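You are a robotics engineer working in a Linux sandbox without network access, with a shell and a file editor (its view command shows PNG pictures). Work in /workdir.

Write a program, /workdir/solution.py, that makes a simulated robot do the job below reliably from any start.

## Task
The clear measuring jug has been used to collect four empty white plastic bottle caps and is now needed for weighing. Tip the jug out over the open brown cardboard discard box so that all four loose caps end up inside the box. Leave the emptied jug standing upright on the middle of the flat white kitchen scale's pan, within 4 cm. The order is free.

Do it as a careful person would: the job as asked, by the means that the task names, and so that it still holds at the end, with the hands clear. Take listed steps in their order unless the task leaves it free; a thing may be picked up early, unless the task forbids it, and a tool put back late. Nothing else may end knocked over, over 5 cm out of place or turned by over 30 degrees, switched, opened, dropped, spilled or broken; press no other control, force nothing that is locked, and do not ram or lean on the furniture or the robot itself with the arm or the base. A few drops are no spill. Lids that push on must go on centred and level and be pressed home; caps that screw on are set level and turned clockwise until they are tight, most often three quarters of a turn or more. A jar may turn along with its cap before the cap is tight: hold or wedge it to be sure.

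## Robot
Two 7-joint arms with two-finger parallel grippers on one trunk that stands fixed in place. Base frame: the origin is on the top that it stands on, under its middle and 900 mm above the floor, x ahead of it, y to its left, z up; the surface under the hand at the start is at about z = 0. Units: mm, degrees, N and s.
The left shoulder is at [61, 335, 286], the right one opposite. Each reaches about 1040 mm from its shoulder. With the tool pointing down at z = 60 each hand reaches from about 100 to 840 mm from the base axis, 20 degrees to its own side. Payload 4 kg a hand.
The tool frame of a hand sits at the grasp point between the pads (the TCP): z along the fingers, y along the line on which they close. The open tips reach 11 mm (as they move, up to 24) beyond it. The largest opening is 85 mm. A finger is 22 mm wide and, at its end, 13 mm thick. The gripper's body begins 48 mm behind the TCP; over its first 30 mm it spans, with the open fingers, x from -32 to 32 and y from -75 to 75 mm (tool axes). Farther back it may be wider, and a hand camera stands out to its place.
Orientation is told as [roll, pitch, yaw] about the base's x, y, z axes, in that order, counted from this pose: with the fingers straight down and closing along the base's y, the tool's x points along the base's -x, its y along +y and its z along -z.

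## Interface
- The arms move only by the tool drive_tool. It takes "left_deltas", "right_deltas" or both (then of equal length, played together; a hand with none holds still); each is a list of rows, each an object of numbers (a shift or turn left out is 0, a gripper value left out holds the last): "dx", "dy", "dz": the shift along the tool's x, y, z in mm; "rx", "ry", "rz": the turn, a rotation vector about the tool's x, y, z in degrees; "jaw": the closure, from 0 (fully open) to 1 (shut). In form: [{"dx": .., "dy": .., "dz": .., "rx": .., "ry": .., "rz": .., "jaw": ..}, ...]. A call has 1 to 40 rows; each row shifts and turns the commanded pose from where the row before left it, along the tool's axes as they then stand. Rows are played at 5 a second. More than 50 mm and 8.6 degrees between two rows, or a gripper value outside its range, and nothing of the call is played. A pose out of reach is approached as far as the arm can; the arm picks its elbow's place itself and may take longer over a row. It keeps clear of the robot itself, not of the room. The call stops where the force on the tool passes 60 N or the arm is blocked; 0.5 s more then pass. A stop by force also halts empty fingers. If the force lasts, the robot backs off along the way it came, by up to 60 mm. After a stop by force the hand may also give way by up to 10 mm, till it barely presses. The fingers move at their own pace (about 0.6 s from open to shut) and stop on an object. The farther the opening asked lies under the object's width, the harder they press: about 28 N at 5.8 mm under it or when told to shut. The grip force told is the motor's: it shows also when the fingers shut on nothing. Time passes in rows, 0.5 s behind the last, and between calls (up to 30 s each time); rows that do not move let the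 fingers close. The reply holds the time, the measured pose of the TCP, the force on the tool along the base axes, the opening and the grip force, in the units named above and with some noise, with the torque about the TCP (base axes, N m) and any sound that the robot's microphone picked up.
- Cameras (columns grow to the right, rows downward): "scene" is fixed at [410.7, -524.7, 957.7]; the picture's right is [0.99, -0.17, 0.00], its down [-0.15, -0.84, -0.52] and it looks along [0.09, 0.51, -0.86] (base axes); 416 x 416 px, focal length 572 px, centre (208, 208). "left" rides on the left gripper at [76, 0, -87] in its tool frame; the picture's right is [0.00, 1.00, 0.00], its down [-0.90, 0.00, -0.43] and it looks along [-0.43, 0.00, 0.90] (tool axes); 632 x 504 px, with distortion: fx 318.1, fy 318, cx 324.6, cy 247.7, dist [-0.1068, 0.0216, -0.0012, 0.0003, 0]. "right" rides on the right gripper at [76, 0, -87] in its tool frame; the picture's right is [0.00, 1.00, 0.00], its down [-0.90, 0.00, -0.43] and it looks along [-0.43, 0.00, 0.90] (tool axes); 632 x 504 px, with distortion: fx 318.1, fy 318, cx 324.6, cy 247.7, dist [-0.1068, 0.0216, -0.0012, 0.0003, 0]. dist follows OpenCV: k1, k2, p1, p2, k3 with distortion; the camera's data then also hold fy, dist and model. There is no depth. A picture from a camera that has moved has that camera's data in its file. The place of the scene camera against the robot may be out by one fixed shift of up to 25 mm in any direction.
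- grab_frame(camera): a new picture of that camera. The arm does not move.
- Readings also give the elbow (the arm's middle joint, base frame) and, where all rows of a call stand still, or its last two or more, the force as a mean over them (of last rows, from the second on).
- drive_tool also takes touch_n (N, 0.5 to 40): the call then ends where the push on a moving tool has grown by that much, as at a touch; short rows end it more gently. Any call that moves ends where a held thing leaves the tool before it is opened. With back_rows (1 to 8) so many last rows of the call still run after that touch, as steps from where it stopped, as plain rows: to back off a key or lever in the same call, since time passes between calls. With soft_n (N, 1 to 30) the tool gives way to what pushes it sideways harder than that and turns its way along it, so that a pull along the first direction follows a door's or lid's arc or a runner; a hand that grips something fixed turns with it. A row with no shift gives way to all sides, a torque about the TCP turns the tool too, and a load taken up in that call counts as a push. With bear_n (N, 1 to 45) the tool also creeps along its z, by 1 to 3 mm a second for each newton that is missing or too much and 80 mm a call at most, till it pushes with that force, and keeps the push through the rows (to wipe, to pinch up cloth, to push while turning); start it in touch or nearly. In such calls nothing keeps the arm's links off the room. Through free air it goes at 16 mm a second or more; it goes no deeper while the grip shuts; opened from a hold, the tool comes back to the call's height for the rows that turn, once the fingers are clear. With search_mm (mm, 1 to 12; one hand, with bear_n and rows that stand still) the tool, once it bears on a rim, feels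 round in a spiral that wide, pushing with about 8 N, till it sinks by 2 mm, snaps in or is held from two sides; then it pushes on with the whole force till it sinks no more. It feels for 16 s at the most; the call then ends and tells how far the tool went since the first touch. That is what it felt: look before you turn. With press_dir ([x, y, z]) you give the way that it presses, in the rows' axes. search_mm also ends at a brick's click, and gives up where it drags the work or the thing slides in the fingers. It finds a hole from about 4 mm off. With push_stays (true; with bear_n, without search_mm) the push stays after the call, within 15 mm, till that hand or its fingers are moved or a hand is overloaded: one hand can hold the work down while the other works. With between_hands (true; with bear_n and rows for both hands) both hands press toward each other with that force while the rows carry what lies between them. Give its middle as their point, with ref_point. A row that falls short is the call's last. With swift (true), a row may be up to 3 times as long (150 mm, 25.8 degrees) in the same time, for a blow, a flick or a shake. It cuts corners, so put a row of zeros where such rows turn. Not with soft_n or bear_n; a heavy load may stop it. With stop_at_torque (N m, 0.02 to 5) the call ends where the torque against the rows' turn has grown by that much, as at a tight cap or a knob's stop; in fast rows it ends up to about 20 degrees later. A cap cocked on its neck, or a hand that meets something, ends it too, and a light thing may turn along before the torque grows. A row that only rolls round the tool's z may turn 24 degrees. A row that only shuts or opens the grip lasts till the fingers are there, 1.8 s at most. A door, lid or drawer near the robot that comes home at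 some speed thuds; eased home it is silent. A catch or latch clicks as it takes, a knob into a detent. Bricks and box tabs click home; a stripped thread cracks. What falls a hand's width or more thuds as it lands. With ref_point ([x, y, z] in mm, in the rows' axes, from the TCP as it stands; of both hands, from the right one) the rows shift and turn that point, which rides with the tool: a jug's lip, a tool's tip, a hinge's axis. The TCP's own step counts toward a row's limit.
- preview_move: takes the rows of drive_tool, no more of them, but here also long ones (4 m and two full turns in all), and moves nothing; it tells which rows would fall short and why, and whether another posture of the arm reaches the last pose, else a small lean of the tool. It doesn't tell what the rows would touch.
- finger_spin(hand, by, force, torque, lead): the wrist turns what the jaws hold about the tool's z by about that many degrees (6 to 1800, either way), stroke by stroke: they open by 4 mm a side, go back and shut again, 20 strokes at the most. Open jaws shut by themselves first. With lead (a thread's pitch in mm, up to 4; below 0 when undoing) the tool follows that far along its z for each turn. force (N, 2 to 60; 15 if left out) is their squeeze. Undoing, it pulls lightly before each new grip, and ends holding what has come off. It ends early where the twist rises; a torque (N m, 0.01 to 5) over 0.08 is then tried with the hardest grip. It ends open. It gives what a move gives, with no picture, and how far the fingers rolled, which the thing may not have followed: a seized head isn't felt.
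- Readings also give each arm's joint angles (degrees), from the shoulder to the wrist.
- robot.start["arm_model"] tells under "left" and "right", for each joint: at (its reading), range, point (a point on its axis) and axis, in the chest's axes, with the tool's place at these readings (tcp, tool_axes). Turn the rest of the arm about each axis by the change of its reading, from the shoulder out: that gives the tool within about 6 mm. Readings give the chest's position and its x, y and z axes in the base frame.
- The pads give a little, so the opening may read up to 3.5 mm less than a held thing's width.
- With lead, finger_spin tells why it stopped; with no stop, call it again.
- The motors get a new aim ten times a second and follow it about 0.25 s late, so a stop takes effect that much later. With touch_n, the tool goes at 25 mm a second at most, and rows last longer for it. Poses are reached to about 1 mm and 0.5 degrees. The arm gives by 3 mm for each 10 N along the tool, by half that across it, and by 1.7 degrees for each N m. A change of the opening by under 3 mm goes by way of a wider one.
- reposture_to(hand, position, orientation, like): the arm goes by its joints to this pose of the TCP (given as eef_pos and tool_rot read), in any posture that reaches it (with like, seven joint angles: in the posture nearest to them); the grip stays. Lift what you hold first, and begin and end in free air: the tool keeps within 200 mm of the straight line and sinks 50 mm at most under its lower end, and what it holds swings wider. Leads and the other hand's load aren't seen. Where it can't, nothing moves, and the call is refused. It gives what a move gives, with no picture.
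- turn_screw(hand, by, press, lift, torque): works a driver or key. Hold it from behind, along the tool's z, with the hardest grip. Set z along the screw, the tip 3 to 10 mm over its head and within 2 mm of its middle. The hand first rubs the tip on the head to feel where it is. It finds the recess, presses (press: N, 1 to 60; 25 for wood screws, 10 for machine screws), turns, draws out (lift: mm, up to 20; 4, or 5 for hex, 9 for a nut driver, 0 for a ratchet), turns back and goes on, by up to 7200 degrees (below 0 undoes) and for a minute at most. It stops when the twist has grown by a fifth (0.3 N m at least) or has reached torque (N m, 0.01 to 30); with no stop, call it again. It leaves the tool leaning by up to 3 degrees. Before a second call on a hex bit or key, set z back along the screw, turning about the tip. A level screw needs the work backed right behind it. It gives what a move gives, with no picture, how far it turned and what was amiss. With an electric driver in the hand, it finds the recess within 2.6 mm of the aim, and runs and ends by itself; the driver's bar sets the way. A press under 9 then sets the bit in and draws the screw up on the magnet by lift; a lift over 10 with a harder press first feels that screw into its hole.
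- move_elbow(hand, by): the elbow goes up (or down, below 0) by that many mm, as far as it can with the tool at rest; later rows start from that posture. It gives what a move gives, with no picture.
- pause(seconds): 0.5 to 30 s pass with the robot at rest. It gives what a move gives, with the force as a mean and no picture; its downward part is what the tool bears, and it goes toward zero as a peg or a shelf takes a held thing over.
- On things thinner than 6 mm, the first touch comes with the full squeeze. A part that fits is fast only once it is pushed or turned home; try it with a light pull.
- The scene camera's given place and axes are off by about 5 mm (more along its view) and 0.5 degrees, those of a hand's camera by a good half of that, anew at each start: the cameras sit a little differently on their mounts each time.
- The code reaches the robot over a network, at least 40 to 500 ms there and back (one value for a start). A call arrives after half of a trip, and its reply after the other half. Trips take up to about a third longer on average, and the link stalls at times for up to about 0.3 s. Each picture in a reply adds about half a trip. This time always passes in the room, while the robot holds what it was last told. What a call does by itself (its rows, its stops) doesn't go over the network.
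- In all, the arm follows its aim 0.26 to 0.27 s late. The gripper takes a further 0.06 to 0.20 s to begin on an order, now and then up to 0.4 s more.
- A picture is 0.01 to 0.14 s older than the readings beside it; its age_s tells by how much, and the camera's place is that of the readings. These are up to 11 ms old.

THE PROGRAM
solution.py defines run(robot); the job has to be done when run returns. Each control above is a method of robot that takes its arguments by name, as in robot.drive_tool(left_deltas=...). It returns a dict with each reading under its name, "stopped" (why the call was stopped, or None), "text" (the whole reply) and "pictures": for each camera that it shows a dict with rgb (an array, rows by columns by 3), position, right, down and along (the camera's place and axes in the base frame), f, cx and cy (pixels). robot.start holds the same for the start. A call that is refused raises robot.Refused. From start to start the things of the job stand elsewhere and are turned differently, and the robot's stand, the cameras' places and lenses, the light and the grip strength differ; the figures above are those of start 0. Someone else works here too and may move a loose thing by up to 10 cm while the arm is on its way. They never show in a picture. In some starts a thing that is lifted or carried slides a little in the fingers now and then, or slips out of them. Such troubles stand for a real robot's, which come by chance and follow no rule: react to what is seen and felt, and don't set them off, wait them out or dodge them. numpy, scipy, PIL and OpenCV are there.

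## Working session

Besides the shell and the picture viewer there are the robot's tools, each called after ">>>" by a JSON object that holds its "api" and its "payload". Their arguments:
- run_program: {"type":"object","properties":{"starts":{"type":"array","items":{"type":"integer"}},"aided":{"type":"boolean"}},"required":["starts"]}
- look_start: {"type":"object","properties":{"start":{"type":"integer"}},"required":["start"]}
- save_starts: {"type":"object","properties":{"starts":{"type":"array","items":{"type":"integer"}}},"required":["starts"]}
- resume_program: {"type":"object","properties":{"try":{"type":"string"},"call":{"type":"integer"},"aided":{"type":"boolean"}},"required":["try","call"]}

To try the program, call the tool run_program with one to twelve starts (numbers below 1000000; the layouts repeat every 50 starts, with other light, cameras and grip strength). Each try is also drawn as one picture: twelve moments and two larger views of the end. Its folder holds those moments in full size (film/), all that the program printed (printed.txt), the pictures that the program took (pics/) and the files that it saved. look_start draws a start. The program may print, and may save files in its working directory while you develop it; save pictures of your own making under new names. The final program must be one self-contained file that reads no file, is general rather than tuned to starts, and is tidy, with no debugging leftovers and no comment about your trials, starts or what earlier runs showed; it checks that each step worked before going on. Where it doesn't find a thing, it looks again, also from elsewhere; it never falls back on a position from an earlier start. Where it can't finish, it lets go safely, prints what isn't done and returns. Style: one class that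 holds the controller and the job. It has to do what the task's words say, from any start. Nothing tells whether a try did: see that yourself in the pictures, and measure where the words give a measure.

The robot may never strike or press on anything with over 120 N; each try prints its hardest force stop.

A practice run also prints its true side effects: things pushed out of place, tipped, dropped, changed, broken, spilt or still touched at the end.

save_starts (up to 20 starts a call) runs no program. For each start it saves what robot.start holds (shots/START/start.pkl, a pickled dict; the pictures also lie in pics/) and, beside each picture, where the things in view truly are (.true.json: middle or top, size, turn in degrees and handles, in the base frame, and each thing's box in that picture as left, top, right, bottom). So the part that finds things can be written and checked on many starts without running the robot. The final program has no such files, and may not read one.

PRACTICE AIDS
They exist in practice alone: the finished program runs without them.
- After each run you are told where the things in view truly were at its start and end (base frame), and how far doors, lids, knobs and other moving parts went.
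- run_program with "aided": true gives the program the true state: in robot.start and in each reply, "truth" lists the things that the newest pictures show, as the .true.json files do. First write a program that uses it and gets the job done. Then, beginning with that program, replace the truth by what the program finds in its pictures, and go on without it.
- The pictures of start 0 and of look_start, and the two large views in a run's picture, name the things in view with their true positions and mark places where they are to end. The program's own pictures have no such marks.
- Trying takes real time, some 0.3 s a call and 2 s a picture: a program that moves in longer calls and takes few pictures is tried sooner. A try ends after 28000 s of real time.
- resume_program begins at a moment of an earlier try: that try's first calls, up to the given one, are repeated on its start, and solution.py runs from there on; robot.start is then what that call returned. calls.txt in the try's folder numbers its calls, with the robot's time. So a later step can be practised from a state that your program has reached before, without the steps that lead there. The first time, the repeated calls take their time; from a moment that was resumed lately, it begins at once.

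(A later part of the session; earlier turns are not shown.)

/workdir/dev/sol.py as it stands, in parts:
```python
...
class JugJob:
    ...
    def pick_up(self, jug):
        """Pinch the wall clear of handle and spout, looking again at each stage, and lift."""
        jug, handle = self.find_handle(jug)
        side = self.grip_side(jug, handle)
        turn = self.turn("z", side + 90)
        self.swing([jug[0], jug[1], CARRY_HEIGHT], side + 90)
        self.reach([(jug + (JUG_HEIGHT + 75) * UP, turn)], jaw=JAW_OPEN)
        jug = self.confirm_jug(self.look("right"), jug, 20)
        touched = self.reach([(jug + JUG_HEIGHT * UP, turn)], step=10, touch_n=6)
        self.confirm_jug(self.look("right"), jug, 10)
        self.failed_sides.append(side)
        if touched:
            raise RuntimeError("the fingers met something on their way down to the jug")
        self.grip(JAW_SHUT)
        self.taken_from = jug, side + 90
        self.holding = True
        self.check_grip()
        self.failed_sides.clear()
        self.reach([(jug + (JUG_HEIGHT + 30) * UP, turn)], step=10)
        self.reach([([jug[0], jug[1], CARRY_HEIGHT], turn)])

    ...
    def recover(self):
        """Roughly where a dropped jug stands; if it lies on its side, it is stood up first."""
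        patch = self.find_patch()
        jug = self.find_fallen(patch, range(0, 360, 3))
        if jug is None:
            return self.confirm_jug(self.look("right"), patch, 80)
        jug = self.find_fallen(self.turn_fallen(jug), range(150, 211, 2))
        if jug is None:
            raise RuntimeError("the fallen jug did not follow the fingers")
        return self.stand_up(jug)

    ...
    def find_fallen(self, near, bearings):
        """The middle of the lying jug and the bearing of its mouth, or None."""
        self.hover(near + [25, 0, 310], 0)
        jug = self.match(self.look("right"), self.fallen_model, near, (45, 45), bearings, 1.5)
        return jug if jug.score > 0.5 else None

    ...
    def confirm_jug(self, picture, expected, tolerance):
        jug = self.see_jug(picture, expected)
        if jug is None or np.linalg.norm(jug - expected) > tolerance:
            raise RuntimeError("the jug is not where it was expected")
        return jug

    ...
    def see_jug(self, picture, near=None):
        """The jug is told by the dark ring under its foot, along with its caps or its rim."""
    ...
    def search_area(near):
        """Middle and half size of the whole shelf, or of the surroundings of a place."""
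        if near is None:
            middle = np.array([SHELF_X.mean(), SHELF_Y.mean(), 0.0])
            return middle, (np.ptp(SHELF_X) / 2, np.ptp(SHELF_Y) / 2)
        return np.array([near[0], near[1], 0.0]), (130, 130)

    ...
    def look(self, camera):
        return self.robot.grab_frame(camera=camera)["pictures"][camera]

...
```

```bash
cd /workdir/dev; cat drop.py mkd.py; ls /workdir
```

```text
# ---- drop injection (development only)
class Dropper(Dev):
    def __init__(s, robot):
        super().__init__(robot)
        s.plan = None; s.dropped = False; s.seen = {}
    def find_box(s):
        b = super().find_box()
        if s.plan is None:
            k = min(PLANS, key=lambda k: np.linalg.norm(b.place[:2] - TABLE[k]))
            s.plan = PLANS[k]; print('layout', k, 'drop', s.plan)
        return b
    def play(s, hand, rows, **k):
        if s.holding and hand == 'right' and not s.dropped:
            tag = s.who().split('<')[0]; s.seen[tag] = s.seen.get(tag, 0) + 1
            if (tag, s.seen[tag]) == s.plan[:2]:
                s.dropped = True
                n = max(1, int(len(rows) * s.plan[2])); rows = [dict(r) for r in rows[:min(n + 2, 38)]]
                rows[min(n, len(rows)) - 1]['jaw'] = 0.85
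                s.t('DROP')
                s.state = s.robot.drive_tool(right_deltas=rows); s.robot.pause(seconds=0.5)
                rows = [{'jaw': 1.0}]
                k = {}
        return super().play(hand, rows, **k)
    def find_jug(s):
        if s.dropped and SURVEY_ONLY:
            for place in SEARCH_PLACES:
                s.reposture('right', place, DOWN, SEARCH_POSTURE); s.look('right')
            s.reposture('right', SEARCH_PLACES[0], DOWN, SEARCH_POSTURE)
            raise SystemExit
        return super().find_jug()
def run(robot):
    j = Dropper(robot)
    try: j.run()
    except SystemExit: pass
    finally: pickle.dump(j.log, open('looks.pkl', 'wb'))
import sys
from common import truth
T=[[float(x) for x in truth(s)['delivery carton'][0]['centre'][:2]] for s in range(40)]
open('../solution.py','w').write(open('sol.py').read()+open('tail.py').read()+f'\nTABLE={T}\nPLANS={sys.argv[1]}\nSURVEY_ONLY={sys.argv[2]}\n'+open('drop.py').read())
print({k:T[k] for k in eval(sys.argv[1])})
dev
pics
runs
shots
solution.py
start0
```

```bash
cd /workdir/dev && sed -n 335,480p sol.py; cat tail.py
```

```text
    # ------------------------------------------------------------------ searching

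    def find_jug(self):
        """The foot of the standing jug, or None; the scale is looked for along with it."""
        for place in SEARCH_PLACES:
            self.reposture("right", place, DOWN, SEARCH_POSTURE)
            picture = self.look("right")
            self.scale = self.see_scale(picture) or self.scale
            jug = self.see_jug(picture) if self.scale else None
            if jug is not None:
                return jug
        return None

    def find_patch(self):
        for place in SEARCH_PLACES:
            self.reposture("right", place, DOWN, SEARCH_POSTURE)
            patch = self.see_patch(self.look("right"))
            if patch is not None:
                return patch
        raise RuntimeError("the jug neither stands nor lies in the open")

    def find_fallen(self, near, bearings):
        """The middle of the lying jug and the bearing of its mouth, or None."""
        self.hover(near + [25, 0, 310], 0)
        jug = self.match(self.look("right"), self.fallen_model, near, (45, 45), bearings, 1.5)
        return jug if jug.score > 0.5 else None

    def find_handle(self, jug):
        """The jug's foot and the bearing of its handle (None if it does not show), from above.

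        An edge behind the clear jug can pass for the handle, but hardly in two views at once.
        """
        bearings, scores = range(0, 360, 5), []
        for shift, yaw in (([-25, -76, 400], -90), ([0, 0, 340], 0)):
            self.hover(jug + shift, yaw)
            picture = self.look("right")
            jug = self.confirm_jug(picture, jug, 30)
            matches = self.matches(picture, self.rim_model, jug, (6, 6), bearings, 1.0)
            scores.append([match.score for match in matches])
        scores = np.mean(scores, axis=0)
        return jug, (bearings[scores.argmax()] if scores.max() > 0.35 else None)

    def confirm_jug(self, picture, expected, tolerance):
        jug = self.see_jug(picture, expected)
        if jug is None or np.linalg.norm(jug - expected) > tolerance:
            raise RuntimeError("the jug is not where it was expected")
        return jug

    def find_scale(self):
        """Look for the scale with the jug in the hand."""
        start = self.jug_pose()[0]
        for shift in ([0, 0, 0], [0, 80, 50], [-60, -40, 60]):
            self.swing(start + shift, POUR_YAW)
            picture = self.look("right")
            scale = self.see_scale(picture, self.scale) or self.see_scale(picture)
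            if scale:
                return scale
        raise RuntimeError("the scale is not in sight")

    def find_box(self):
        for place in WATCH_PLACES:
            self.watch(place)
            box = self.see_box(self.look("left"))
            if box:
                return box
        raise RuntimeError("the box is not in sight")

    def count_boxed(self):
        """How many caps the box holds at least, seen from above."""
        count = 0
        for shift in ([0, 0, 0], [-50, 30, 0]):
            place = self.box.place + shift + 520 * UP
            self.drive("left", [self.camera_pose(place, self.box.place - [60, 0, 0])])
            count = max(count, self.see_boxed(self.look("left")))
            if count >= CAPS:
                break
        self.watch(WATCH_PLACES[0])
        return count

    # ------------------------------------------------------------------ seeing

    def see_jug(self, picture, near=None):
        """The jug is told by the dark ring under its foot, along with its caps or its rim."""
        centre, reach = self.search_area(near)
        least = 0.72 if near is None else 0.54
        models = (self.jug_model, range(0, 90, 10)), (self.bare_model, [0])
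        found = []
        for (model, yaws), height in product(models, (0.0, PAN_HEIGHT)):
            match = self.match(picture, model, centre + height * UP, reach, yaws, 1.5)
            on_scale = self.inside(match.place, self.scale.place, (100, 85), self.scale.yaw)
            in_box = self.inside(match.place, self.box.place, self.box.size / 2, self.box.yaw)
            if match.score > least and on_scale == (height > 0) and not in_box:
                found.append(match)
        return max(found, key=lambda match: match.score).place if found else None

    def see_patch(self, picture):
        """The middle of the faintly green patch that the jug makes beside the scale."""
        tints = cv2.GaussianBlur(np.dstack(self.tints(picture)), (0, 0), 1.5)
        view, seen = self.top_view(picture, tints, SHELF_X, SHELF_Y, RIM_RADIUS)
        warmth, green = np.moveaxis(view, 2, 0)
        patch = cv2.blur(np.float32(seen & (warmth < 0.05) & (abs(green - 0.02) < 0.013)), (51, 51))
        grid = self.shelf_grid()
        patch *= self.inside(grid, self.scale.place + [0, 240, 0], (150, 180), 0)
        return grid[patch >= 0.95 * patch.max()].mean(axis=0) if patch.max() > 0.45 else None

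    def see_cap(self, picture, jug):
        """Whether a cap lies on the floor of the upright jug."""
        return self.match(picture, self.cap_model, jug, (33, 33), [0], 1.5).score > 0.6

    def see_scale(self, picture, last=None):
        """The middle of the pan: anywhere on the shelf, or near where it was last seen."""
        centre, reach = self.search_area(last.place if last else None)
        yaws = last.yaw + np.arange(-28, 29, 4) if last else range(0, 360, 4)
        cell, least = (2.0, 0.44) if last else (3.0, 0.56)
        match = self.match(picture, self.scale_model, centre + PAN_HEIGHT * UP, reach, yaws, cell)
        return match if match.score > least else None

    def see_box(self, picture):
        """The box's footprint: what looks like cardboard both at its foot and at its rim."""
        footprint = self.cardboard(picture, 0.0) & self.cardboard(picture, BOX_HEIGHT)
        footprint = cv2.morphologyEx(footprint, cv2.MORPH_OPEN, np.ones((7, 7), np.uint8))
        for contour in cv2.findContours(footprint, cv2.RETR_EXTERNAL, cv2.CHAIN_APPROX_SIMPLE)[0]:
            points = np.float32([SHELF_X[contour[:, 0, 1]], SHELF_Y[contour[:, 0, 0]]]).T
            middle, size, yaw = cv2.minAreaRect(points)
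            if size[0] < size[1]:
                size, yaw = size[::-1], yaw + 90
            if np.all(np.abs(size - BOX_SIZE) < 30):
                return Box(np.array([*middle, 0.0]), np.array(size), yaw)
        return None

    def box_moved(self, before, after):
        """Whether cardboard shows near the box where there was none; the arm hides the rest."""
        old = cv2.dilate(self.cardboard(before, BOX_HEIGHT), np.ones((9, 9), np.uint8))
        near = self.inside(self.shelf_grid(), self.box.place, self.box.size / 2 + 110, self.box.yaw)
        new = np.uint8((self.cardboard(after, BOX_HEIGHT) > old) & near)
        return cv2.erode(new, np.ones((3, 3), np.uint8)).sum() * GRID ** 2 > 600

    def see_boxed(self, picture):
        """Each colourless patch on the box's floor takes a least number of caps to cover."""
        box = self.see_box(picture) or self.box
        warmth = self.top_view(picture, self.tints(picture)[0], SHELF_X, SHELF_Y, CAP_TOP)[0]
        floor = self.inside(self.shelf_grid(), box.place, box.size / 2, box.yaw)
        white = np.uint8((warmth < 0.6 * np.median(warmth[floor])) & floor)
        areas = cv2.connectedComponentsWithStats(white)[2][1:, cv2.CC_STAT_AREA] * GRID ** 2
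        covers = areas / (np.pi * CAP_RADIUS ** 2)
        return int(np.ceil(covers[(covers > 0.25) & (covers < CAPS + 1.5)] / 1.35).sum())


# ---- development wrapper
import pickle, time
np.set_printoptions(precision=1, suppress=True, linewidth=200)
class Dev(JugJob):
    def __init__(s, robot):
        s.f = open('trace.txt', 'w'); s.log = []; super().__init__(robot)
    def t(s, *a): print(*a, file=s.f, flush=True)
    def who(s):
        import sys
        f = sys._getframe(2); names = []
        while f and len(names) < 2:
            if f.f_code.co_name not in ('reach', 'hover', 'swing', 'drive', 'w', '<listcomp>'): names.append(f.f_code.co_name)
            f = f.f_back
        return '<'.join(names)
    def show(s, tag, h='right'):
        r = s.state
        ex = [l[:200] for l in r['text'].split('\n') if not l.startswith(('left_', 'right_', 'chest', 'time_s', 'left joints', 'right joints', 'stops so'))]
        s.t(tag, h[0], 't', r['time_s'], np.round(r[h+'_eef_pos']).astype(int).tolist(), 'Fz', r[h+'_contact_force'][2], 'w', r[h+'_width'], r[h+'_grasp_force'], 'q', np.round(r[h+'_joint angles']).astype(int).tolist(), 'el', round(r[h+'_elbow'][2]), *ex)
    def play(s, hand, poses, **k):
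        tag = s.who()
        try: return super().play(hand, poses, **k)
        finally: s.show(tag, hand)
    def reposture(s, hand, *a):
        tag = 'rep:' + s.who()
        try: return super().reposture(hand, *a)
        finally: s.show(tag, hand)
    def grip(s, jaw): super().grip(jaw); s.show('grip')
    def look(s, c):
        r = s.robot.grab_frame(camera=c); p = r['pictures'][c]; s.log.append((s.who(), c, p, r.get('truth'))); s.t(' look', len(s.log)-1, c, *[(t['centre'], t['handles'], t['tilt']) for t in r.get('truth') or [] if t['name'] == 'measuring jug'])
        return p
    def match(s, picture, model, *a):
        m = super().match(picture, model, *a)
        s.t('   ', [k for k, v in vars(s).items() if v is model][0], '%.2f' % m.score, m.place, m.yaw); return m
for _n in ('see_patch', 'see_box', 'box_moved', 'see_boxed', 'grip_side', 'find_handle'):
    def _w(n):
        def w(s, *a):
            r = getattr(JugJob, n)(s, *a); s.t('   ', n, r); return r
        return w
    setattr(Dev, _n, _w(_n))
def run(robot):
    j = Dev(robot)
    try: j.run()
    finally: pickle.dump(j.log, open('looks.pkl', 'wb'))
```

```bash
cd /workdir/dev && python - <<'E'
s=open('sol.py').read()
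old='''        jug = self.find_fallen(patch, range(0, 360, 3))
        if jug is None:
            return self.confirm_jug(self.look("right"), patch, 80)
'''
new='''        jug = self.find_fallen(patch, range(0, 360, 3))
        picture = self.look("right")
        if jug is None or self.see_jug(picture) is not None:
            return self.confirm_jug(picture, patch, 80)
'''
assert old in s; s=s.replace(old,new)
old='''        self.confirm_jug(self.look("right"), jug, 10)
'''
new='''        self.confirm_jug(self.look("right"), jug, 10, least=0.45)
'''
assert old in s; s=s.replace(old,new)
old='''    def confirm_jug(self, picture, expected, tolerance):
        jug = self.see_jug(picture, expected)
'''
new='''    def confirm_jug(self, picture, expected, tolerance, least=0.54):
        jug = self.see_jug(picture, expected, least)
'''
assert old in s; s=s.replace(old,new)
old='''    def see_jug(self, picture, near=None):
        """The jug is told by the dark ring under its foot, along with its caps or its rim."""
        centre, reach = self.search_area(near)
        least = 0.72 if near is None else 0.54
'''
new='''    def see_jug(self, picture, near=None, least=0.72):
        """The jug is told by the dark ring under its foot, along with its caps or its rim."""
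        centre, reach = self.search_area(near)
'''
assert old in s; s=s.replace(old,new)
open('sol.py','w').write(s)
E
grep -n "see_jug" sol.py; awk 'length>100' sol.py; grep -h "^layout" ../runs/040*/printed.txt; ls ../runs | tail -12
```

```text
228:        if jug is None or self.see_jug(picture) is not None:
344:            jug = self.see_jug(picture) if self.scale else None
379:        jug = self.see_jug(picture, expected, least)
417:    def see_jug(self, picture, near=None, least=0.72):
layout 29 drop ('pick_up', 2, 0.9)
layout 30 drop ('pour', 1, 0.2)
layout 32 drop ('pour', 1, 0.9)
layout 34 drop ('pick_up', 2, 0.6)
layout 35 drop ('check_pour', 1, 0.6)
layout 36 drop ('put_on_scale', 1, 1)
layout 37 drop ('pour', 1, 0.7)
layout 0 drop ('check_pour', 1, 0.8)
039_start91030
039_start91031
039_start91032
039_start91033
040_start91029
040_start91030
040_start91032
040_start91034
040_start91035
040_start91036
040_start91037
040_start91050
```

```bash
cd /workdir/dev && cp sol.py sol_v7.py && python mkd.py "{29:('pick_up',2,0.9),32:('pour',1,0.9),34:('pick_up',2,0.6),35:('check_pour',1,0.6),36:('put_on_scale',1,1),5:('pick_up',1,0.9)}" False
```

```text
{29: [412.0, 298.0], 32: [508.0, 257.0], 34: [427.0, 241.0], 35: [521.0, 202.0], 36: [463.0, 258.0], 5: [442.0, 242.0]}
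```

>>> {"api": "run_program", "payload": {"starts": [92029,92032,92034,92035,92036,92005], "aided": true}}

```text
start 92029: the program ran to its end; ended at 249 s after 126 calls; force stops 0; side effects: jug tipped; jug was dropped, not set down; picture: runs/041_start92029/film.png
truly, at the start (base frame, mm): measuring jug middle [510.0, 62.0, 73.0], turned 167.0 degrees; delivery carton middle [412.0, 298.0, 75.0], turned -90.0 degrees; kitchen scale pan top [398.0, -155.0, 18.0], turned -90.0 degrees; bottle cap middle [547.0, 74.0, 12.0], turned -102.0 degrees; bottle cap middle [538.0, 35.0, 12.0], turned -105.0 degrees; bottle cap middle [509.0, 82.0, 12.0], turned -105.0 degrees; bottle cap middle [500.0, 44.0, 12.0], turned -102.0 degrees; bottle cap middle [394.0, -303.0, 190.0], turned -93.0 degrees; bottle cap middle [465.0, -297.0, 190.0], turned -90.0 degrees; bottle cap middle [538.0, -306.0, 190.0], turned -88.0 degrees; bottle cap middle [392.0, -402.0, 190.0], turned -92.0 degrees; bottle cap middle [395.0, 525.0, 196.0], turned -80.0 degrees; bottle cap middle [465.0, -404.0, 190.0], turned -89.0 degrees; green tea bottle middle [394.0, -303.0, 97.0], turned -93.0 degrees; green tea bottle middle [465.0, -297.0, 97.0], turned -90.0 degrees; bottle cap middle [474.0, 528.0, 196.0], turned -110.0 degrees
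truly, at the end (base frame, mm): measuring jug middle [515.0, -92.0, 57.0], turned 179.0 degrees; delivery carton middle [412.0, 298.0, 75.0], turned -90.0 degrees; kitchen scale pan top [398.0, -155.0, 18.0], turned -90.0 degrees; bottle cap middle [534.0, -112.0, 25.0], turned 119.0 degrees; bottle cap middle [550.0, -59.0, 31.0], turned 105.0 degrees; bottle cap middle [516.0, -123.0, 21.0], turned 99.0 degrees; bottle cap middle [512.0, -65.0, 28.0], turned 107.0 degrees; bottle cap middle [465.0, -297.0, 190.0], turned -90.0 degrees; bottle cap middle [538.0, -306.0, 190.0], turned -88.0 degrees; bottle cap middle [394.0, -303.0, 190.0], turned -93.0 degrees; green tea bottle middle [465.0, -297.0, 97.0], turned -90.0 degrees; green tea bottle middle [538.0, -306.0, 97.0], turned -88.0 degrees; kitchen scale middle [380.0, -155.0, 9.0], turned -90.0 degrees; green tea bottle middle [394.0, -303.0, 97.0], turned -93.0 degrees; bottle cap middle [539.0, -405.0, 190.0], turned -91.0 degrees; bottle cap middle [465.0, -404.0, 190.0], turned -89.0 degrees
truly, parts that move: green power key slides from 0 (shut) to 4 (open) mm: -0 at the start, -0 to -0 on the way, -0 at the end; kitchen scale tare button slides from 0 (shut) to 2 (open) mm: -0 at the start, -0 to -0 on the way, -0 at the end
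layout 29 drop ('pick_up', 2, 0.9)
Setback: the jug's wall is not between the fingers
Setback: the fallen jug lies too near the back wall
Setback: the fallen jug lies too near the back wall
Setback: the fallen jug lies too near the back wall
Setback: the fallen jug lies too near the back wall
Setback: the fallen jug lies too near the back wall
Setback: the fallen jug lies too near the back wall
Setback: the fallen jug lies too near the back wall
Not done: the caps are not all tipped into the box.
Not done: the emptied jug does not stand on the middle of the scale.

start 92032: the program ran to its end; ended at 265 s after 111 calls; force stops 0; side effects: none; picture: runs/041_start92032/film.png
truly, at the start (base frame, mm): measuring jug middle [609.0, 27.0, 73.0], turned 1.0 degrees; delivery carton middle [508.0, 257.0, 75.0], turned -85.0 degrees; kitchen scale pan top [498.0, -155.0, 18.0], turned -90.0 degrees; bottle cap middle [575.0, 7.0, 12.0], turned 92.0 degrees; bottle cap middle [574.0, 46.0, 12.0], turned 89.0 degrees; bottle cap middle [614.0, 8.0, 12.0], turned 89.0 degrees; bottle cap middle [613.0, 47.0, 12.0], turned 92.0 degrees; bottle cap middle [494.0, -303.0, 190.0], turned -93.0 degrees; bottle cap middle [565.0, -297.0, 190.0], turned -90.0 degrees; bottle cap middle [492.0, -402.0, 190.0], turned -92.0 degrees; bottle cap middle [638.0, -306.0, 190.0], turned -88.0 degrees; clear ticket flap middle [283.0, 145.0, -3.0], turned to -0.0 degrees (shut 0.0, open 105.0); green tea bottle middle [494.0, -303.0, 97.0], turned -93.0 degrees; kitchen scale tare button middle [394.0, -210.0, 19.0], slid to -0.0 (shut 0.0, open 2.0)
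truly, at the end (base frame, mm): measuring jug middle [484.0, -150.0, 91.0], turned 178.0 degrees; delivery carton middle [527.0, 263.0, 75.0], turned -79.0 degrees; kitchen scale pan top [498.0, -155.0, 18.0], turned -90.0 degrees; bottle cap middle [484.0, 188.0, 14.0], turned -149.0 degrees; bottle cap middle [284.0, 607.0, 19.0], turned 78.0 degrees; bottle cap middle [572.0, 192.0, 14.0], turned -64.0 degrees; bottle cap middle [291.0, 148.0, 8.0], turned 90.0 degrees; bottle cap middle [494.0, -303.0, 190.0], turned -93.0 degrees; bottle cap middle [565.0, -297.0, 190.0], turned -90.0 degrees; bottle cap middle [638.0, -306.0, 190.0], turned -88.0 degrees; kitchen scale middle [480.0, -155.0, 9.0], turned -90.0 degrees; green tea bottle middle [494.0, -303.0, 97.0], turned -93.0 degrees; green tea bottle middle [565.0, -297.0, 97.0], turned -90.0 degrees; kitchen scale tare button middle [394.0, -210.0, 19.0], slid to -0.0 (shut 0.0, open 2.0); green tea bottle middle [638.0, -306.0, 97.0], turned -88.0 degrees; green tea bottle middle [492.0, -402.0, 97.0], turned -92.0 degrees
truly, parts that move: clear ticket flap turns from 0 (shut) to 105 (open) degrees: -0 at the start, -0 to -0 on the way, -0 at the end; kitchen scale tare button slides from 0 (shut) to 2 (open) mm: -0 at the start, -0 to -0 on the way, -0 at the end; green power key slides from 0 (shut) to 4 (open) mm: -0 at the start, -0 to -0 on the way, -0 at the end
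layout 32 drop ('pour', 1, 0.9)
Setback: the jug's wall is not between the fingers
Setback: only 2 caps show in the box
Perhaps not done: the empty jug stands on the scale, but only 2 of the four caps can be told apart in the box.

start 92034: the program ran to its end; ended at 413 s after 180 calls; force stops 0; side effects: jug tipped; jug was dropped, not set down; picture: runs/041_start92034/film.png
truly, at the start (base frame, mm): measuring jug middle [392.0, -1.0, 73.0], turned 169.0 degrees; delivery carton middle [427.0, 241.0, 75.0], turned -86.0 degrees; kitchen scale pan top [398.0, -205.0, 18.0], turned -90.0 degrees; bottle cap middle [429.0, 12.0, 12.0], turned -99.0 degrees; bottle cap middle [422.0, -27.0, 12.0], turned -102.0 degrees; bottle cap middle [390.0, 19.0, 12.0], turned -102.0 degrees; bottle cap middle [383.0, -20.0, 12.0], turned -100.0 degrees; bottle cap middle [394.0, -353.0, 190.0], turned -93.0 degrees; bottle cap middle [465.0, -347.0, 190.0], turned -90.0 degrees; bottle cap middle [538.0, -356.0, 190.0], turned -88.0 degrees; kitchen scale middle [380.0, -205.0, 9.0], turned -90.0 degrees; green tea bottle middle [394.0, -353.0, 97.0], turned -93.0 degrees; bottle cap middle [392.0, -452.0, 190.0], turned -92.0 degrees; bottle cap middle [395.0, 475.0, 196.0], turned -80.0 degrees; green tea bottle middle [465.0, -347.0, 97.0], turned -90.0 degrees; kitchen scale tare button middle [294.0, -260.0, 19.0], slid to -0.0 (shut 0.0, open 2.0)
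truly, at the end (base frame, mm): measuring jug middle [409.0, -76.0, 58.0], turned 149.0 degrees; delivery carton middle [427.0, 241.0, 75.0], turned -86.0 degrees; kitchen scale pan top [398.0, -205.0, 18.0], turned -90.0 degrees; bottle cap middle [413.0, -100.0, 29.0], turned 3.0 degrees; bottle cap middle [442.0, -71.0, 30.0], turned -5.0 degrees; bottle cap middle [418.0, -51.0, 28.0], turned -38.0 degrees; bottle cap middle [449.0, -41.0, 24.0], turned -57.0 degrees; green power key middle [295.0, 646.0, 320.0], slid to -0.0 (shut 0.0, open 4.0); bottle cap middle [395.0, 475.0, 196.0], turned -80.0 degrees; bottle cap middle [465.0, -347.0, 190.0], turned -90.0 degrees; bottle cap middle [394.0, -353.0, 190.0], turned -93.0 degrees; bottle cap middle [474.0, 478.0, 196.0], turned -110.0 degrees; bottle cap middle [538.0, -356.0, 190.0], turned -88.0 degrees; bottle cap middle [390.0, 562.0, 196.0], turned -95.0 degrees; bottle cap middle [470.0, 565.0, 196.0], turned -75.0 degrees; bottle cap middle [554.0, 482.0, 196.0], turned -60.0 degrees
truly, parts that move: kitchen scale tare button slides from 0 (shut) to 2 (open) mm: -0 at the start, -0 to -0 on the way, -0 at the end; green power key slides from 0 (shut) to 4 (open) mm: -0 at the start, -0 to -0 on the way, -0 at the end; clear ticket flap turns from 0 (shut) to 105 (open) degrees: -0 at the start, -0 to -0 on the way, -0 at the end
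layout 34 drop ('pick_up', 2, 0.6)
Setback: the jug's wall is not between the fingers
Setback: the fallen jug did not follow the fingers
Setback: the fallen jug did not follow the fingers
Setback: the fallen jug did not follow the fingers
Setback: the fallen jug did not follow the fingers
Setback: the fallen jug did not follow the fingers
Setback: the fallen jug did not follow the fingers
Setback: the fingers met something on their way to the fallen jug
Not done: the caps are not all tipped into the box.
Not done: the emptied jug does not stand on the middle of the scale.

start 92035: the program ran to its end; ended at 244 s after 109 calls; force stops 0; side effects: none; picture: runs/041_start92035/film.png
truly, at the start (base frame, mm): measuring jug middle [558.0, -3.0, 73.0], turned -175.0 degrees; delivery carton middle [521.0, 202.0, 75.0], turned -7.0 degrees; kitchen scale pan top [498.0, -205.0, 18.0], turned -90.0 degrees; bottle cap middle [591.0, 19.0, 12.0], turned -84.0 degrees; bottle cap middle [594.0, -20.0, 12.0], turned -87.0 degrees; bottle cap middle [552.0, 16.0, 12.0], turned -87.0 degrees; bottle cap middle [555.0, -23.0, 12.0], turned -84.0 degrees; bottle cap middle [494.0, -353.0, 190.0], turned -93.0 degrees; bottle cap middle [565.0, -347.0, 190.0], turned -90.0 degrees; bottle cap middle [495.0, 475.0, 196.0], turned -80.0 degrees; clear ticket flap middle [283.0, 95.0, -3.0], turned to -0.0 degrees (shut 0.0, open 105.0); bottle cap middle [492.0, -452.0, 190.0], turned -92.0 degrees; bottle cap middle [574.0, 478.0, 196.0], turned -110.0 degrees; bottle cap middle [638.0, -356.0, 190.0], turned -88.0 degrees; price ticket middle [320.0, 77.0, -25.0], turned -90.0 degrees; green tea bottle middle [494.0, -353.0, 97.0], turned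 -93.0 degrees
truly, at the end (base frame, mm): measuring jug middle [506.0, -198.0, 91.0], turned 5.0 degrees; delivery carton middle [525.0, 231.0, 75.0], turned -2.0 degrees; kitchen scale pan top [498.0, -205.0, 18.0], turned -90.0 degrees; bottle cap middle [557.0, 175.0, 33.0], turned -153.0 degrees; bottle cap middle [427.0, 220.0, 14.0], turned -23.0 degrees; bottle cap middle [557.0, 175.0, 14.0], turned 37.0 degrees; bottle cap middle [596.0, 170.0, 14.0], turned -9.0 degrees; bottle cap middle [494.0, -353.0, 190.0], turned -93.0 degrees; bottle cap middle [565.0, -347.0, 190.0], turned -90.0 degrees; bottle cap middle [638.0, -356.0, 190.0], turned -88.0 degrees; kitchen scale middle [480.0, -205.0, 9.0], turned -90.0 degrees; green tea bottle middle [494.0, -353.0, 97.0], turned -93.0 degrees; green tea bottle middle [565.0, -347.0, 97.0], turned -90.0 degrees; bottle cap middle [492.0, -452.0, 190.0], turned -92.0 degrees; kitchen scale tare button middle [394.0, -260.0, 19.0], slid to -0.0 (shut 0.0, open 2.0); green tea bottle middle [638.0, -356.0, 97.0], turned -88.0 degrees
truly, parts that move: clear ticket flap turns from 0 (shut) to 105 (open) degrees: -0 at the start, -0 to -0 on the way, -0 at the end; kitchen scale tare button slides from 0 (shut) to 2 (open) mm: -0 at the start, -0 to -0 on the way, -0 at the end; green power key slides from 0 (shut) to 4 (open) mm: -0 at the start, -0 to -0 on the way, -0 at the end
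layout 35 drop ('check_pour', 1, 0.6)
Setback: the jug's wall is not between the fingers
Perhaps not done: the empty jug stands on the scale, but only 3 of the four caps can be told apart in the box.

start 92036: the program ran to its end; ended at 270 s after 101 calls; force stops 0; side effects: none; picture: runs/041_start92036/film.png
truly, at the start (base frame, mm): measuring jug middle [491.0, 5.0, 73.0], turned -2.0 degrees; delivery carton middle [463.0, 258.0, 75.0], turned -96.0 degrees; kitchen scale pan top [498.0, -205.0, 18.0], turned -90.0 degrees; bottle cap middle [456.0, -13.0, 12.0], turned 89.0 degrees; bottle cap middle [457.0, 26.0, 12.0], turned 86.0 degrees; bottle cap middle [495.0, -14.0, 12.0], turned 86.0 degrees; bottle cap middle [496.0, 25.0, 12.0], turned 89.0 degrees; bottle cap middle [494.0, -353.0, 190.0], turned -93.0 degrees; bottle cap middle [565.0, -347.0, 190.0], turned -90.0 degrees; clear ticket flap middle [283.0, 95.0, -3.0], turned to -0.0 degrees (shut 0.0, open 105.0); bottle cap middle [495.0, 475.0, 196.0], turned -80.0 degrees; price ticket middle [320.0, 77.0, -25.0], turned -90.0 degrees
truly, at the end (base frame, mm): measuring jug middle [487.0, -199.0, 91.0], turned 177.0 degrees; delivery carton middle [463.0, 258.0, 75.0], turned -96.0 degrees; kitchen scale pan top [498.0, -205.0, 18.0], turned -90.0 degrees; bottle cap middle [508.0, 267.0, 14.0], turned 15.0 degrees; bottle cap middle [424.0, 189.0, 14.0], turned 148.0 degrees; bottle cap middle [467.0, 264.0, 14.0], turned 24.0 degrees; bottle cap middle [423.0, 230.0, 14.0], turned 2.0 degrees; bottle cap middle [494.0, -353.0, 190.0], turned -93.0 degrees; bottle cap middle [565.0, -347.0, 190.0], turned -90.0 degrees; bottle cap middle [638.0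, -356.0, 190.0], turned -88.0 degrees; kitchen scale middle [480.0, -205.0, 9.0], turned -90.0 degrees; green tea bottle middle [494.0, -353.0, 97.0], turned -93.0 degrees; green tea bottle middle [565.0, -347.0, 97.0], turned -90.0 degrees; bottle cap middle [492.0, -452.0, 190.0], turned -92.0 degrees; kitchen scale tare button middle [394.0, -260.0, 19.0], slid to -0.0 (shut 0.0, open 2.0); green tea bottle middle [638.0, -356.0, 97.0], turned -88.0 degrees
truly, parts that move: clear ticket flap turns from 0 (shut) to 105 (open) degrees: -0 at the start, -0 to -0 on the way, -0 at the end; green power key slides from 0 (shut) to 4 (open) mm: -0 at the start, -0 to -0 on the way, -0 at the end; kitchen scale tare button slides from 0 (shut) to 2 (open) mm: -0 at the start, -0 to -0 on the way, -0 at the end
layout 36 drop ('put_on_scale', 1, 1)
Setback: the jug's wall is not between the fingers
Setback: the jug is not where it was expected
Done: the four caps are in the box and the empty jug stands on the scale.

start 92005: the program ran to its end; ended at 172 s after 79 calls; force stops 0; side effects: none; picture: runs/041_start92005/film.png
truly, at the start (base frame, mm): measuring jug middle [429.0, 0.0, 73.0], turned -12.0 degrees; delivery carton middle [442.0, 242.0, 75.0], turned 86.0 degrees; kitchen scale pan top [448.0, -205.0, 18.0], turned -90.0 degrees; bottle cap middle [392.0, -12.0, 12.0], turned 79.0 degrees; bottle cap middle [400.0, 26.0, 12.0], turned 76.0 degrees; bottle cap middle [430.0, -20.0, 12.0], turned 76.0 degrees; bottle cap middle [438.0, 18.0, 12.0], turned 79.0 degrees; bottle cap middle [444.0, -353.0, 190.0], turned -93.0 degrees; bottle cap middle [515.0, -347.0, 190.0], turned -90.0 degrees; bottle cap middle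 [445.0, 475.0, 196.0], turned -80.0 degrees; bottle cap middle [588.0, -356.0, 190.0], turned -88.0 degrees; kitchen scale middle [430.0, -205.0, 9.0], turned -90.0 degrees; bottle cap middle [442.0, -452.0, 190.0], turned -92.0 degrees; green tea bottle middle [444.0, -353.0, 97.0], turned -93.0 degrees; kitchen scale tare button middle [344.0, -260.0, 19.0], slid to -0.0 (shut 0.0, open 2.0); bottle cap middle [524.0, 478.0, 196.0], turned -110.0 degrees
truly, at the end (base frame, mm): measuring jug middle [463.0, -206.0, 91.0], turned -3.0 degrees; delivery carton middle [445.0, 264.0, 75.0], turned 86.0 degrees; kitchen scale pan top [448.0, -205.0, 18.0], turned -90.0 degrees; bottle cap middle [454.0, 148.0, 25.0], turned 176.0 degrees; bottle cap middle [426.0, 176.0, 14.0], turned 102.0 degrees; bottle cap middle [396.0, 295.0, 14.0], turned 142.0 degrees; bottle cap middle [429.0, 228.0, 14.0], turned 99.0 degrees; bottle cap middle [444.0, -353.0, 190.0], turned -93.0 degrees; bottle cap middle [515.0, -347.0, 190.0], turned -90.0 degrees; bottle cap middle [588.0, -356.0, 190.0], turned -88.0 degrees; kitchen scale middle [430.0, -205.0, 9.0], turned -90.0 degrees; green tea bottle middle [444.0, -353.0, 97.0], turned -93.0 degrees; green tea bottle middle [515.0, -347.0, 97.0], turned -90.0 degrees; kitchen scale tare button middle [344.0, -260.0, 19.0], slid to -0.0 (shut 0.0, open 2.0); green tea bottle middle [588.0, -356.0, 97.0], turned -88.0 degrees; green tea bottle middle [442.0, -452.0, 97.0], turned -92.0 degrees
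truly, parts that move: kitchen scale tare button slides from 0 (shut) to 2 (open) mm: -0 at the start, -0 to -0 on the way, -0 at the end; green power key slides from 0 (shut) to 4 (open) mm: -0 at the start, -0 to -0 on the way, -0 at the end; clear ticket flap turns from 0 (shut) to 105 (open) degrees: -0 at the start, -0 to -0 on the way, -0 at the end
layout 5 drop ('pick_up', 1, 0.9)
Setback: the jug's wall is not between the fingers
Setback: the jug's wall is not between the fingers
Done: the four caps are in the box and the empty jug stands on the scale.
```

```bash
cd /workdir/runs && cut -c1-210 041_start92005/trace.txt | grep -v "_model" | head -120
```

```text
rep:watch<find_box l t 7.6 [356, 376, 577] Fz -0.2 w 85.1 0.1 q [-25, -6, 4, 66, -20, 108, 18] el 704
 look 0 left ([429.0, 0.0, 73.0], [[508.0, -18.0, 80.0]], 0)
    see_box Box(place=array([441. , 250.6,   0. ]), size=array([268. , 178.4]), yaw=86.633544921875)
rep:find_jug<find_jug r t 9.9 [420, -30, 430] Fz -0.5 w 85.4 0.0 q [37, 23, -5, 55, 2, 102, 139] el 675
 look 1 right ([429.0, 0.0, 73.0], [[508.0, -18.0, 80.0]], 0)
play<find_handle r t 16.9 [389, -74, 400] Fz -0.2 w 85.4 0.1 q [45, 14, 10, 73, -2, 93, 55] el 692
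 look 2 right ([429.0, 0.0, 73.0], [[508.0, -18.0, 80.0]], 0)
play<find_handle r t 21.6 [418, 3, 341] Fz 0.5 w 85.4 0.1 q [39, 25, -6, 68, 2, 87, 135] el 668
 look 3 right ([429.0, 0.0, 73.0], [[508.0, -18.0, 80.0]], 0)
    find_handle (array([415.,   2.,   0.]), 350)
    grip_side -100
play<pick_up r t 24.1 [404, -55, 304] Fz 0.4 w 85.4 0.1 q [33, 17, -5, 88, -1, 73, 132] el 685
play<pick_up r t 25.7 [405, -54, 191] Fz -0.1 w 51.0 0.0 q [33, 23, -4, 100, -2, 54, 134] el 673
 look 4 right ([429.0, 0.0, 73.0], [[508.0, -18.0, 80.0]], 0)
play<pick_up r t 30.3 [406, -50, 114] Fz 0.7 w 51.0 0.0 q [35, 30, -3, 106, -2, 41, 134] el 648
 look 5 right ([429.0, 0.0, 73.0], [[508.0, -18.0, 80.0]], 0)
grip r t 32.5 [406, -50, 114] Fz -0.2 w 5.4 32.0 q [35, 30, -3, 106, -2, 41, 134] el 648
DROP
play<pick_up r t 37.1 [405, -52, 145] Fz -0.3 w 5.1 31.7 q [35, 27, -3, 104, -2, 46, 133] el 661
play<pick_up r t 39.2 [405, -53, 310] Fz 0.1 w 0.1 27.0 q [33, 16, -5, 87, -1, 74, 133] el 688 stopped in row 5 (right hand): the held thing left the tool; the commanded pose is now the measured one
grip r t 42.4 [405, -53, 309] Fz 0.2 w 51.2 0.1 q [33, 17, -5, 87, -1, 74, 133] el 688
play<withdraw r t 43.4 [405, -53, 309] Fz -0.6 w 51.2 0.1 q [33, 17, -5, 87, -1, 74, 133] el 688
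 look 6 left ([411.0, -75.0, 73.0], [[470.0, -130.0, 80.0]], 0)
    see_box Box(place=array([441.5, 251.2,   0. ]), size=array([265.8, 178.5]), yaw=87.1375961303711)
rep:find_jug<find_jug r t 46.4 [420, -30, 430] Fz 0.1 w 51.2 0.1 q [37, 23, -5, 55, 2, 102, 139] el 676
 look 7 right ([411.0, -75.0, 73.0], [[470.0, -130.0, 80.0]], 0)
play<find_handle r t 52.8 [374, -142, 399] Fz -0.1 w 51.2 0.1 q [37, 7, 8, 82, -1, 91, 60] el 704
 look 8 right ([411.0, -75.0, 73.0], [[470.0, -130.0, 80.0]], 0)
play<find_handle r t 57.5 [400, -66, 340] Fz -0.3 w 51.2 0.1 q [35, 17, -4, 81, 2, 83, 141] el 692
 look 9 right ([411.0, -75.0, 73.0], [[470.0, -130.0, 80.0]], 0)
    find_handle (array([400. , -65.5,   0. ]), 315)
    grip_side -135
play<pick_up r t 61.2 [361, -104, 306] Fz 0.3 w 51.2 0.0 q [35, 7, -1, 99, -1, 69, 99] el 704
play<pick_up r t 62.9 [359, -106, 189] Fz 0.1 w 51.2 0.1 q [38, 15, 2, 114, -2, 48, 100] el 691
 look 10 right ([411.0, -75.0, 73.0], [[470.0, -130.0, 80.0]], 0)
play<pick_up r t 67.5 [360, -106, 116] Fz 0.1 w 51.2 0.1 q [37, 23, 1, 120, -1, 34, 100] el 672
 look 11 right ([411.0, -75.0, 73.0], [[470.0, -130.0, 80.0]], 0)
grip r t 70.0 [360, -106, 116] Fz 0.2 w 5.0 32.2 q [37, 23, 1, 120, -1, 34, 100] el 674
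play<pick_up r t 71.3 [361, -105, 146] Fz -2.1 w 5.0 32.5 q [36, 19, 1, 117, -2, 40, 100] el 684
play<pick_up r t 73.2 [358, -106, 304] Fz -2.2 w 5.0 32.2 q [35, 7, -1, 100, -1, 69, 99] el 703
play<pour r t 78.2 [405, 16, 305] Fz -3.2 w 5.0 32.2 q [59, 28, 21, 71, -6, 85, -44] el 657
rep:pour<work r t 79.4 [405, 16, 305] Fz -1.7 w 5.0 31.9 q [59, 28, 21, 72, -6, 85, -44] el 657
play<pour r t 82.4 [404, 4, 382] Fz -2.2 w 5.0 32.2 q [21, 12, 17, 121, -85, 72, 40] el 697
 look 12 left ([392.0, 32.0, 317.0], [[312.0, 32.0, 316.0]], 75)
    see_box Box(place=array([441.2, 251.2,   0. ]), size=array([266.1, 178.2]), yaw=86.8201675415039)
 look 13 left ([392.0, 32.0, 316.0], [[311.0, 32.0, 316.0]], 75)
play<pour r t 86.9 [451, 346, 383] Fz -1.5 w 5.0 32.1 q [49, 36, 5, 81, -96, 38, 19] el 623
 look 14 left ([439.0, 375.0, 318.0], [[358.0, 375.0, 318.0]], 75)
    box_moved False
play<pour r t 89.7 [445, 312, 353] Fz -2.0 w 5.0 31.5 q [47, 42, 6, 97, -129, 61, 56] el 601
play<pour r t 93.7 [441, 249, 314] Fz -1.2 w 5.0 31.7 q [39, 64, -2, 98, -139, 104, 79] el 465 heard: thud, thud, thud
play<shake r t 96.5 [439, 249, 313] Fz -1.9 w 5.0 31.8 q [39, 64, -2, 99, -139, 104, 79] el 465
play<withdraw r t 100.5 [404, -1, 386] Fz -1.3 w 5.0 31.5 q [16, 15, 13, 123, -88, 76, 46] el 694
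play<withdraw r t 104.4 [406, 17, 305] Fz 0.5 w 0.0 27.9 q [55, 28, 15, 71, -4, 85, -46] el 657 heard: thud stopped in row 12 (right hand): the held thing left the tool; the commanded pose is now the measured o
grip r t 107.8 [406, 17, 304] Fz 1.1 w 51.3 0.0 q [55, 28, 15, 71, -4, 85, -46] el 657
play<withdraw r t 108.7 [406, 17, 304] Fz -0.1 w 51.3 0.2 q [55, 28, 15, 71, -4, 85, -46] el 657
 look 15 left ([387.0, -14.0, 73.0], [[307.0, -15.0, 80.0]], 0)
    see_box Box(place=array([444.6, 272.9,   0. ]), size=array([266.2, 178.5]), yaw=86.56636810302734)
rep:find_jug<find_jug r t 119.6 [420, -30, 429] Fz -0.1 w 51.3 0.0 q [37, 23, -5, 56, 2, 102, 139] el 675
 look 16 right ([387.0, -14.0, 73.0], [[307.0, -15.0, 80.0]], 0)
play<count_boxed l t 125.1 [399, 274, 415] Fz 0.0 w 85.1 0.0 q [-16, -10, -23, 98, -2, 73, -6] el 704
 look 17 left ([387.0, -14.0, 73.0], [[307.0, -15.0, 80.0]], 0)
    see_box Box(place=array([446.8, 263.5,   0. ]), size=array([249.6, 172.9]), yaw=86.12147521972656)
    see_boxed 4
rep:watch<count_boxed l t 128.4 [356, 377, 577] Fz -0.1 w 85.1 0.0 q [-25, -6, 4, 66, -20, 108, 18] el 704
play<find_handle r t 131.8 [377, -92, 400] Fz 0.2 w 51.3 0.1 q [45, 11, 10, 77, -2, 92, 55] el 698
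 look 18 right ([387.0, -14.0, 73.0], [[307.0, -15.0, 80.0]], 0)
play<find_handle r t 136.2 [402, -16, 340] Fz -0.5 w 51.3 0.1 q [39, 22, -5, 74, 2, 85, 136] el 677
 look 19 right ([387.0, -14.0, 73.0], [[307.0, -15.0, 80.0]], 0)
    find_handle (array([401.5, -13. ,   0. ]), 180)
    grip_side -90
play<pick_up r t 138.6 [402, -70, 306] Fz -0.6 w 51.3 0.1 q [31, 16, -5, 89, -2, 73, 145] el 689
play<pick_up r t 141.0 [402, -67, 194] Fz 0.6 w 51.3 0.0 q [32, 22, -4, 102, -2, 54, 145] el 675
 look 20 right ([387.0, -14.0, 73.0], [[307.0, -15.0, 80.0]], 0)
play<pick_up r t 145.8 [400, -71, 112] Fz -0.6 w 51.3 0.0 q [31, 29, -4, 109, -2, 40, 147] el 653
 look 21 right ([387.0, -14.0, 73.0], [[307.0, -15.0, 80.0]], 0)
grip r t 148.2 [400, -71, 112] Fz -0.2 w 5.3 31.7 q [31, 29, -4, 109, -2, 40, 147] el 652
play<pick_up r t 149.8 [402, -71, 144] Fz -2.2 w 5.3 31.7 q [31, 26, -5, 106, -2, 46, 146] el 665
play<pick_up r t 151.8 [401, -70, 306] Fz -0.4 w 5.3 32.4 q [32, 16, -4, 89, -2, 73, 145] el 692
play<put_on_scale r t 158.8 [453, -110, 304] Fz -1.4 w 5.3 32.3 q [43, 22, 17, 80, -3, 81, -32] el 675
play<find_scale r t 159.8 [453, -108, 305] Fz -1.6 w 5.3 32.1 q [43, 22, 17, 80, -3, 81, -31] el 676
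 look 22 right ([463.0, -165.0, 265.0], [[543.0, -169.0, 272.0]], 0)
play<put_on_scale r t 161.5 [453, -152, 304] Fz -2.1 w 5.3 32.0 q [39, 19, 18, 85, -2, 79, -27] el 683
play<put_on_scale r t 163.1 [450, -151, 174] Fz -1.1 w 5.3 31.4 q [39, 26, 17, 100, -5, 57, -25] el 664
 look 23 right ([460.0, -207.0, 134.0], [[540.0, -211.0, 141.0]], 1)
play<set_down r t 167.1 [453, -151, 131] Fz -2.0 w 5.3 32.2 q [38, 30, 16, 102, -6, 50, -24] el 646 stopped in row 13 (right hand): the force on the tool changed by as much as was asked; the commanded pose now 
grip r t 168.5 [454, -151, 131] Fz 0.3 w 51.3 0.1 q [38, 30, 16, 102, -6, 50, -24] el 648
play<withdraw r t 171.1 [452, -149, 304] Fz 0.6 w 51.3 0.2 q [39, 19, 17, 84, -2, 79, -27] el 683
 look 24 right ([463.0, -206.0, 91.0], [[544.0, -211.0, 98.0]], 0)
```

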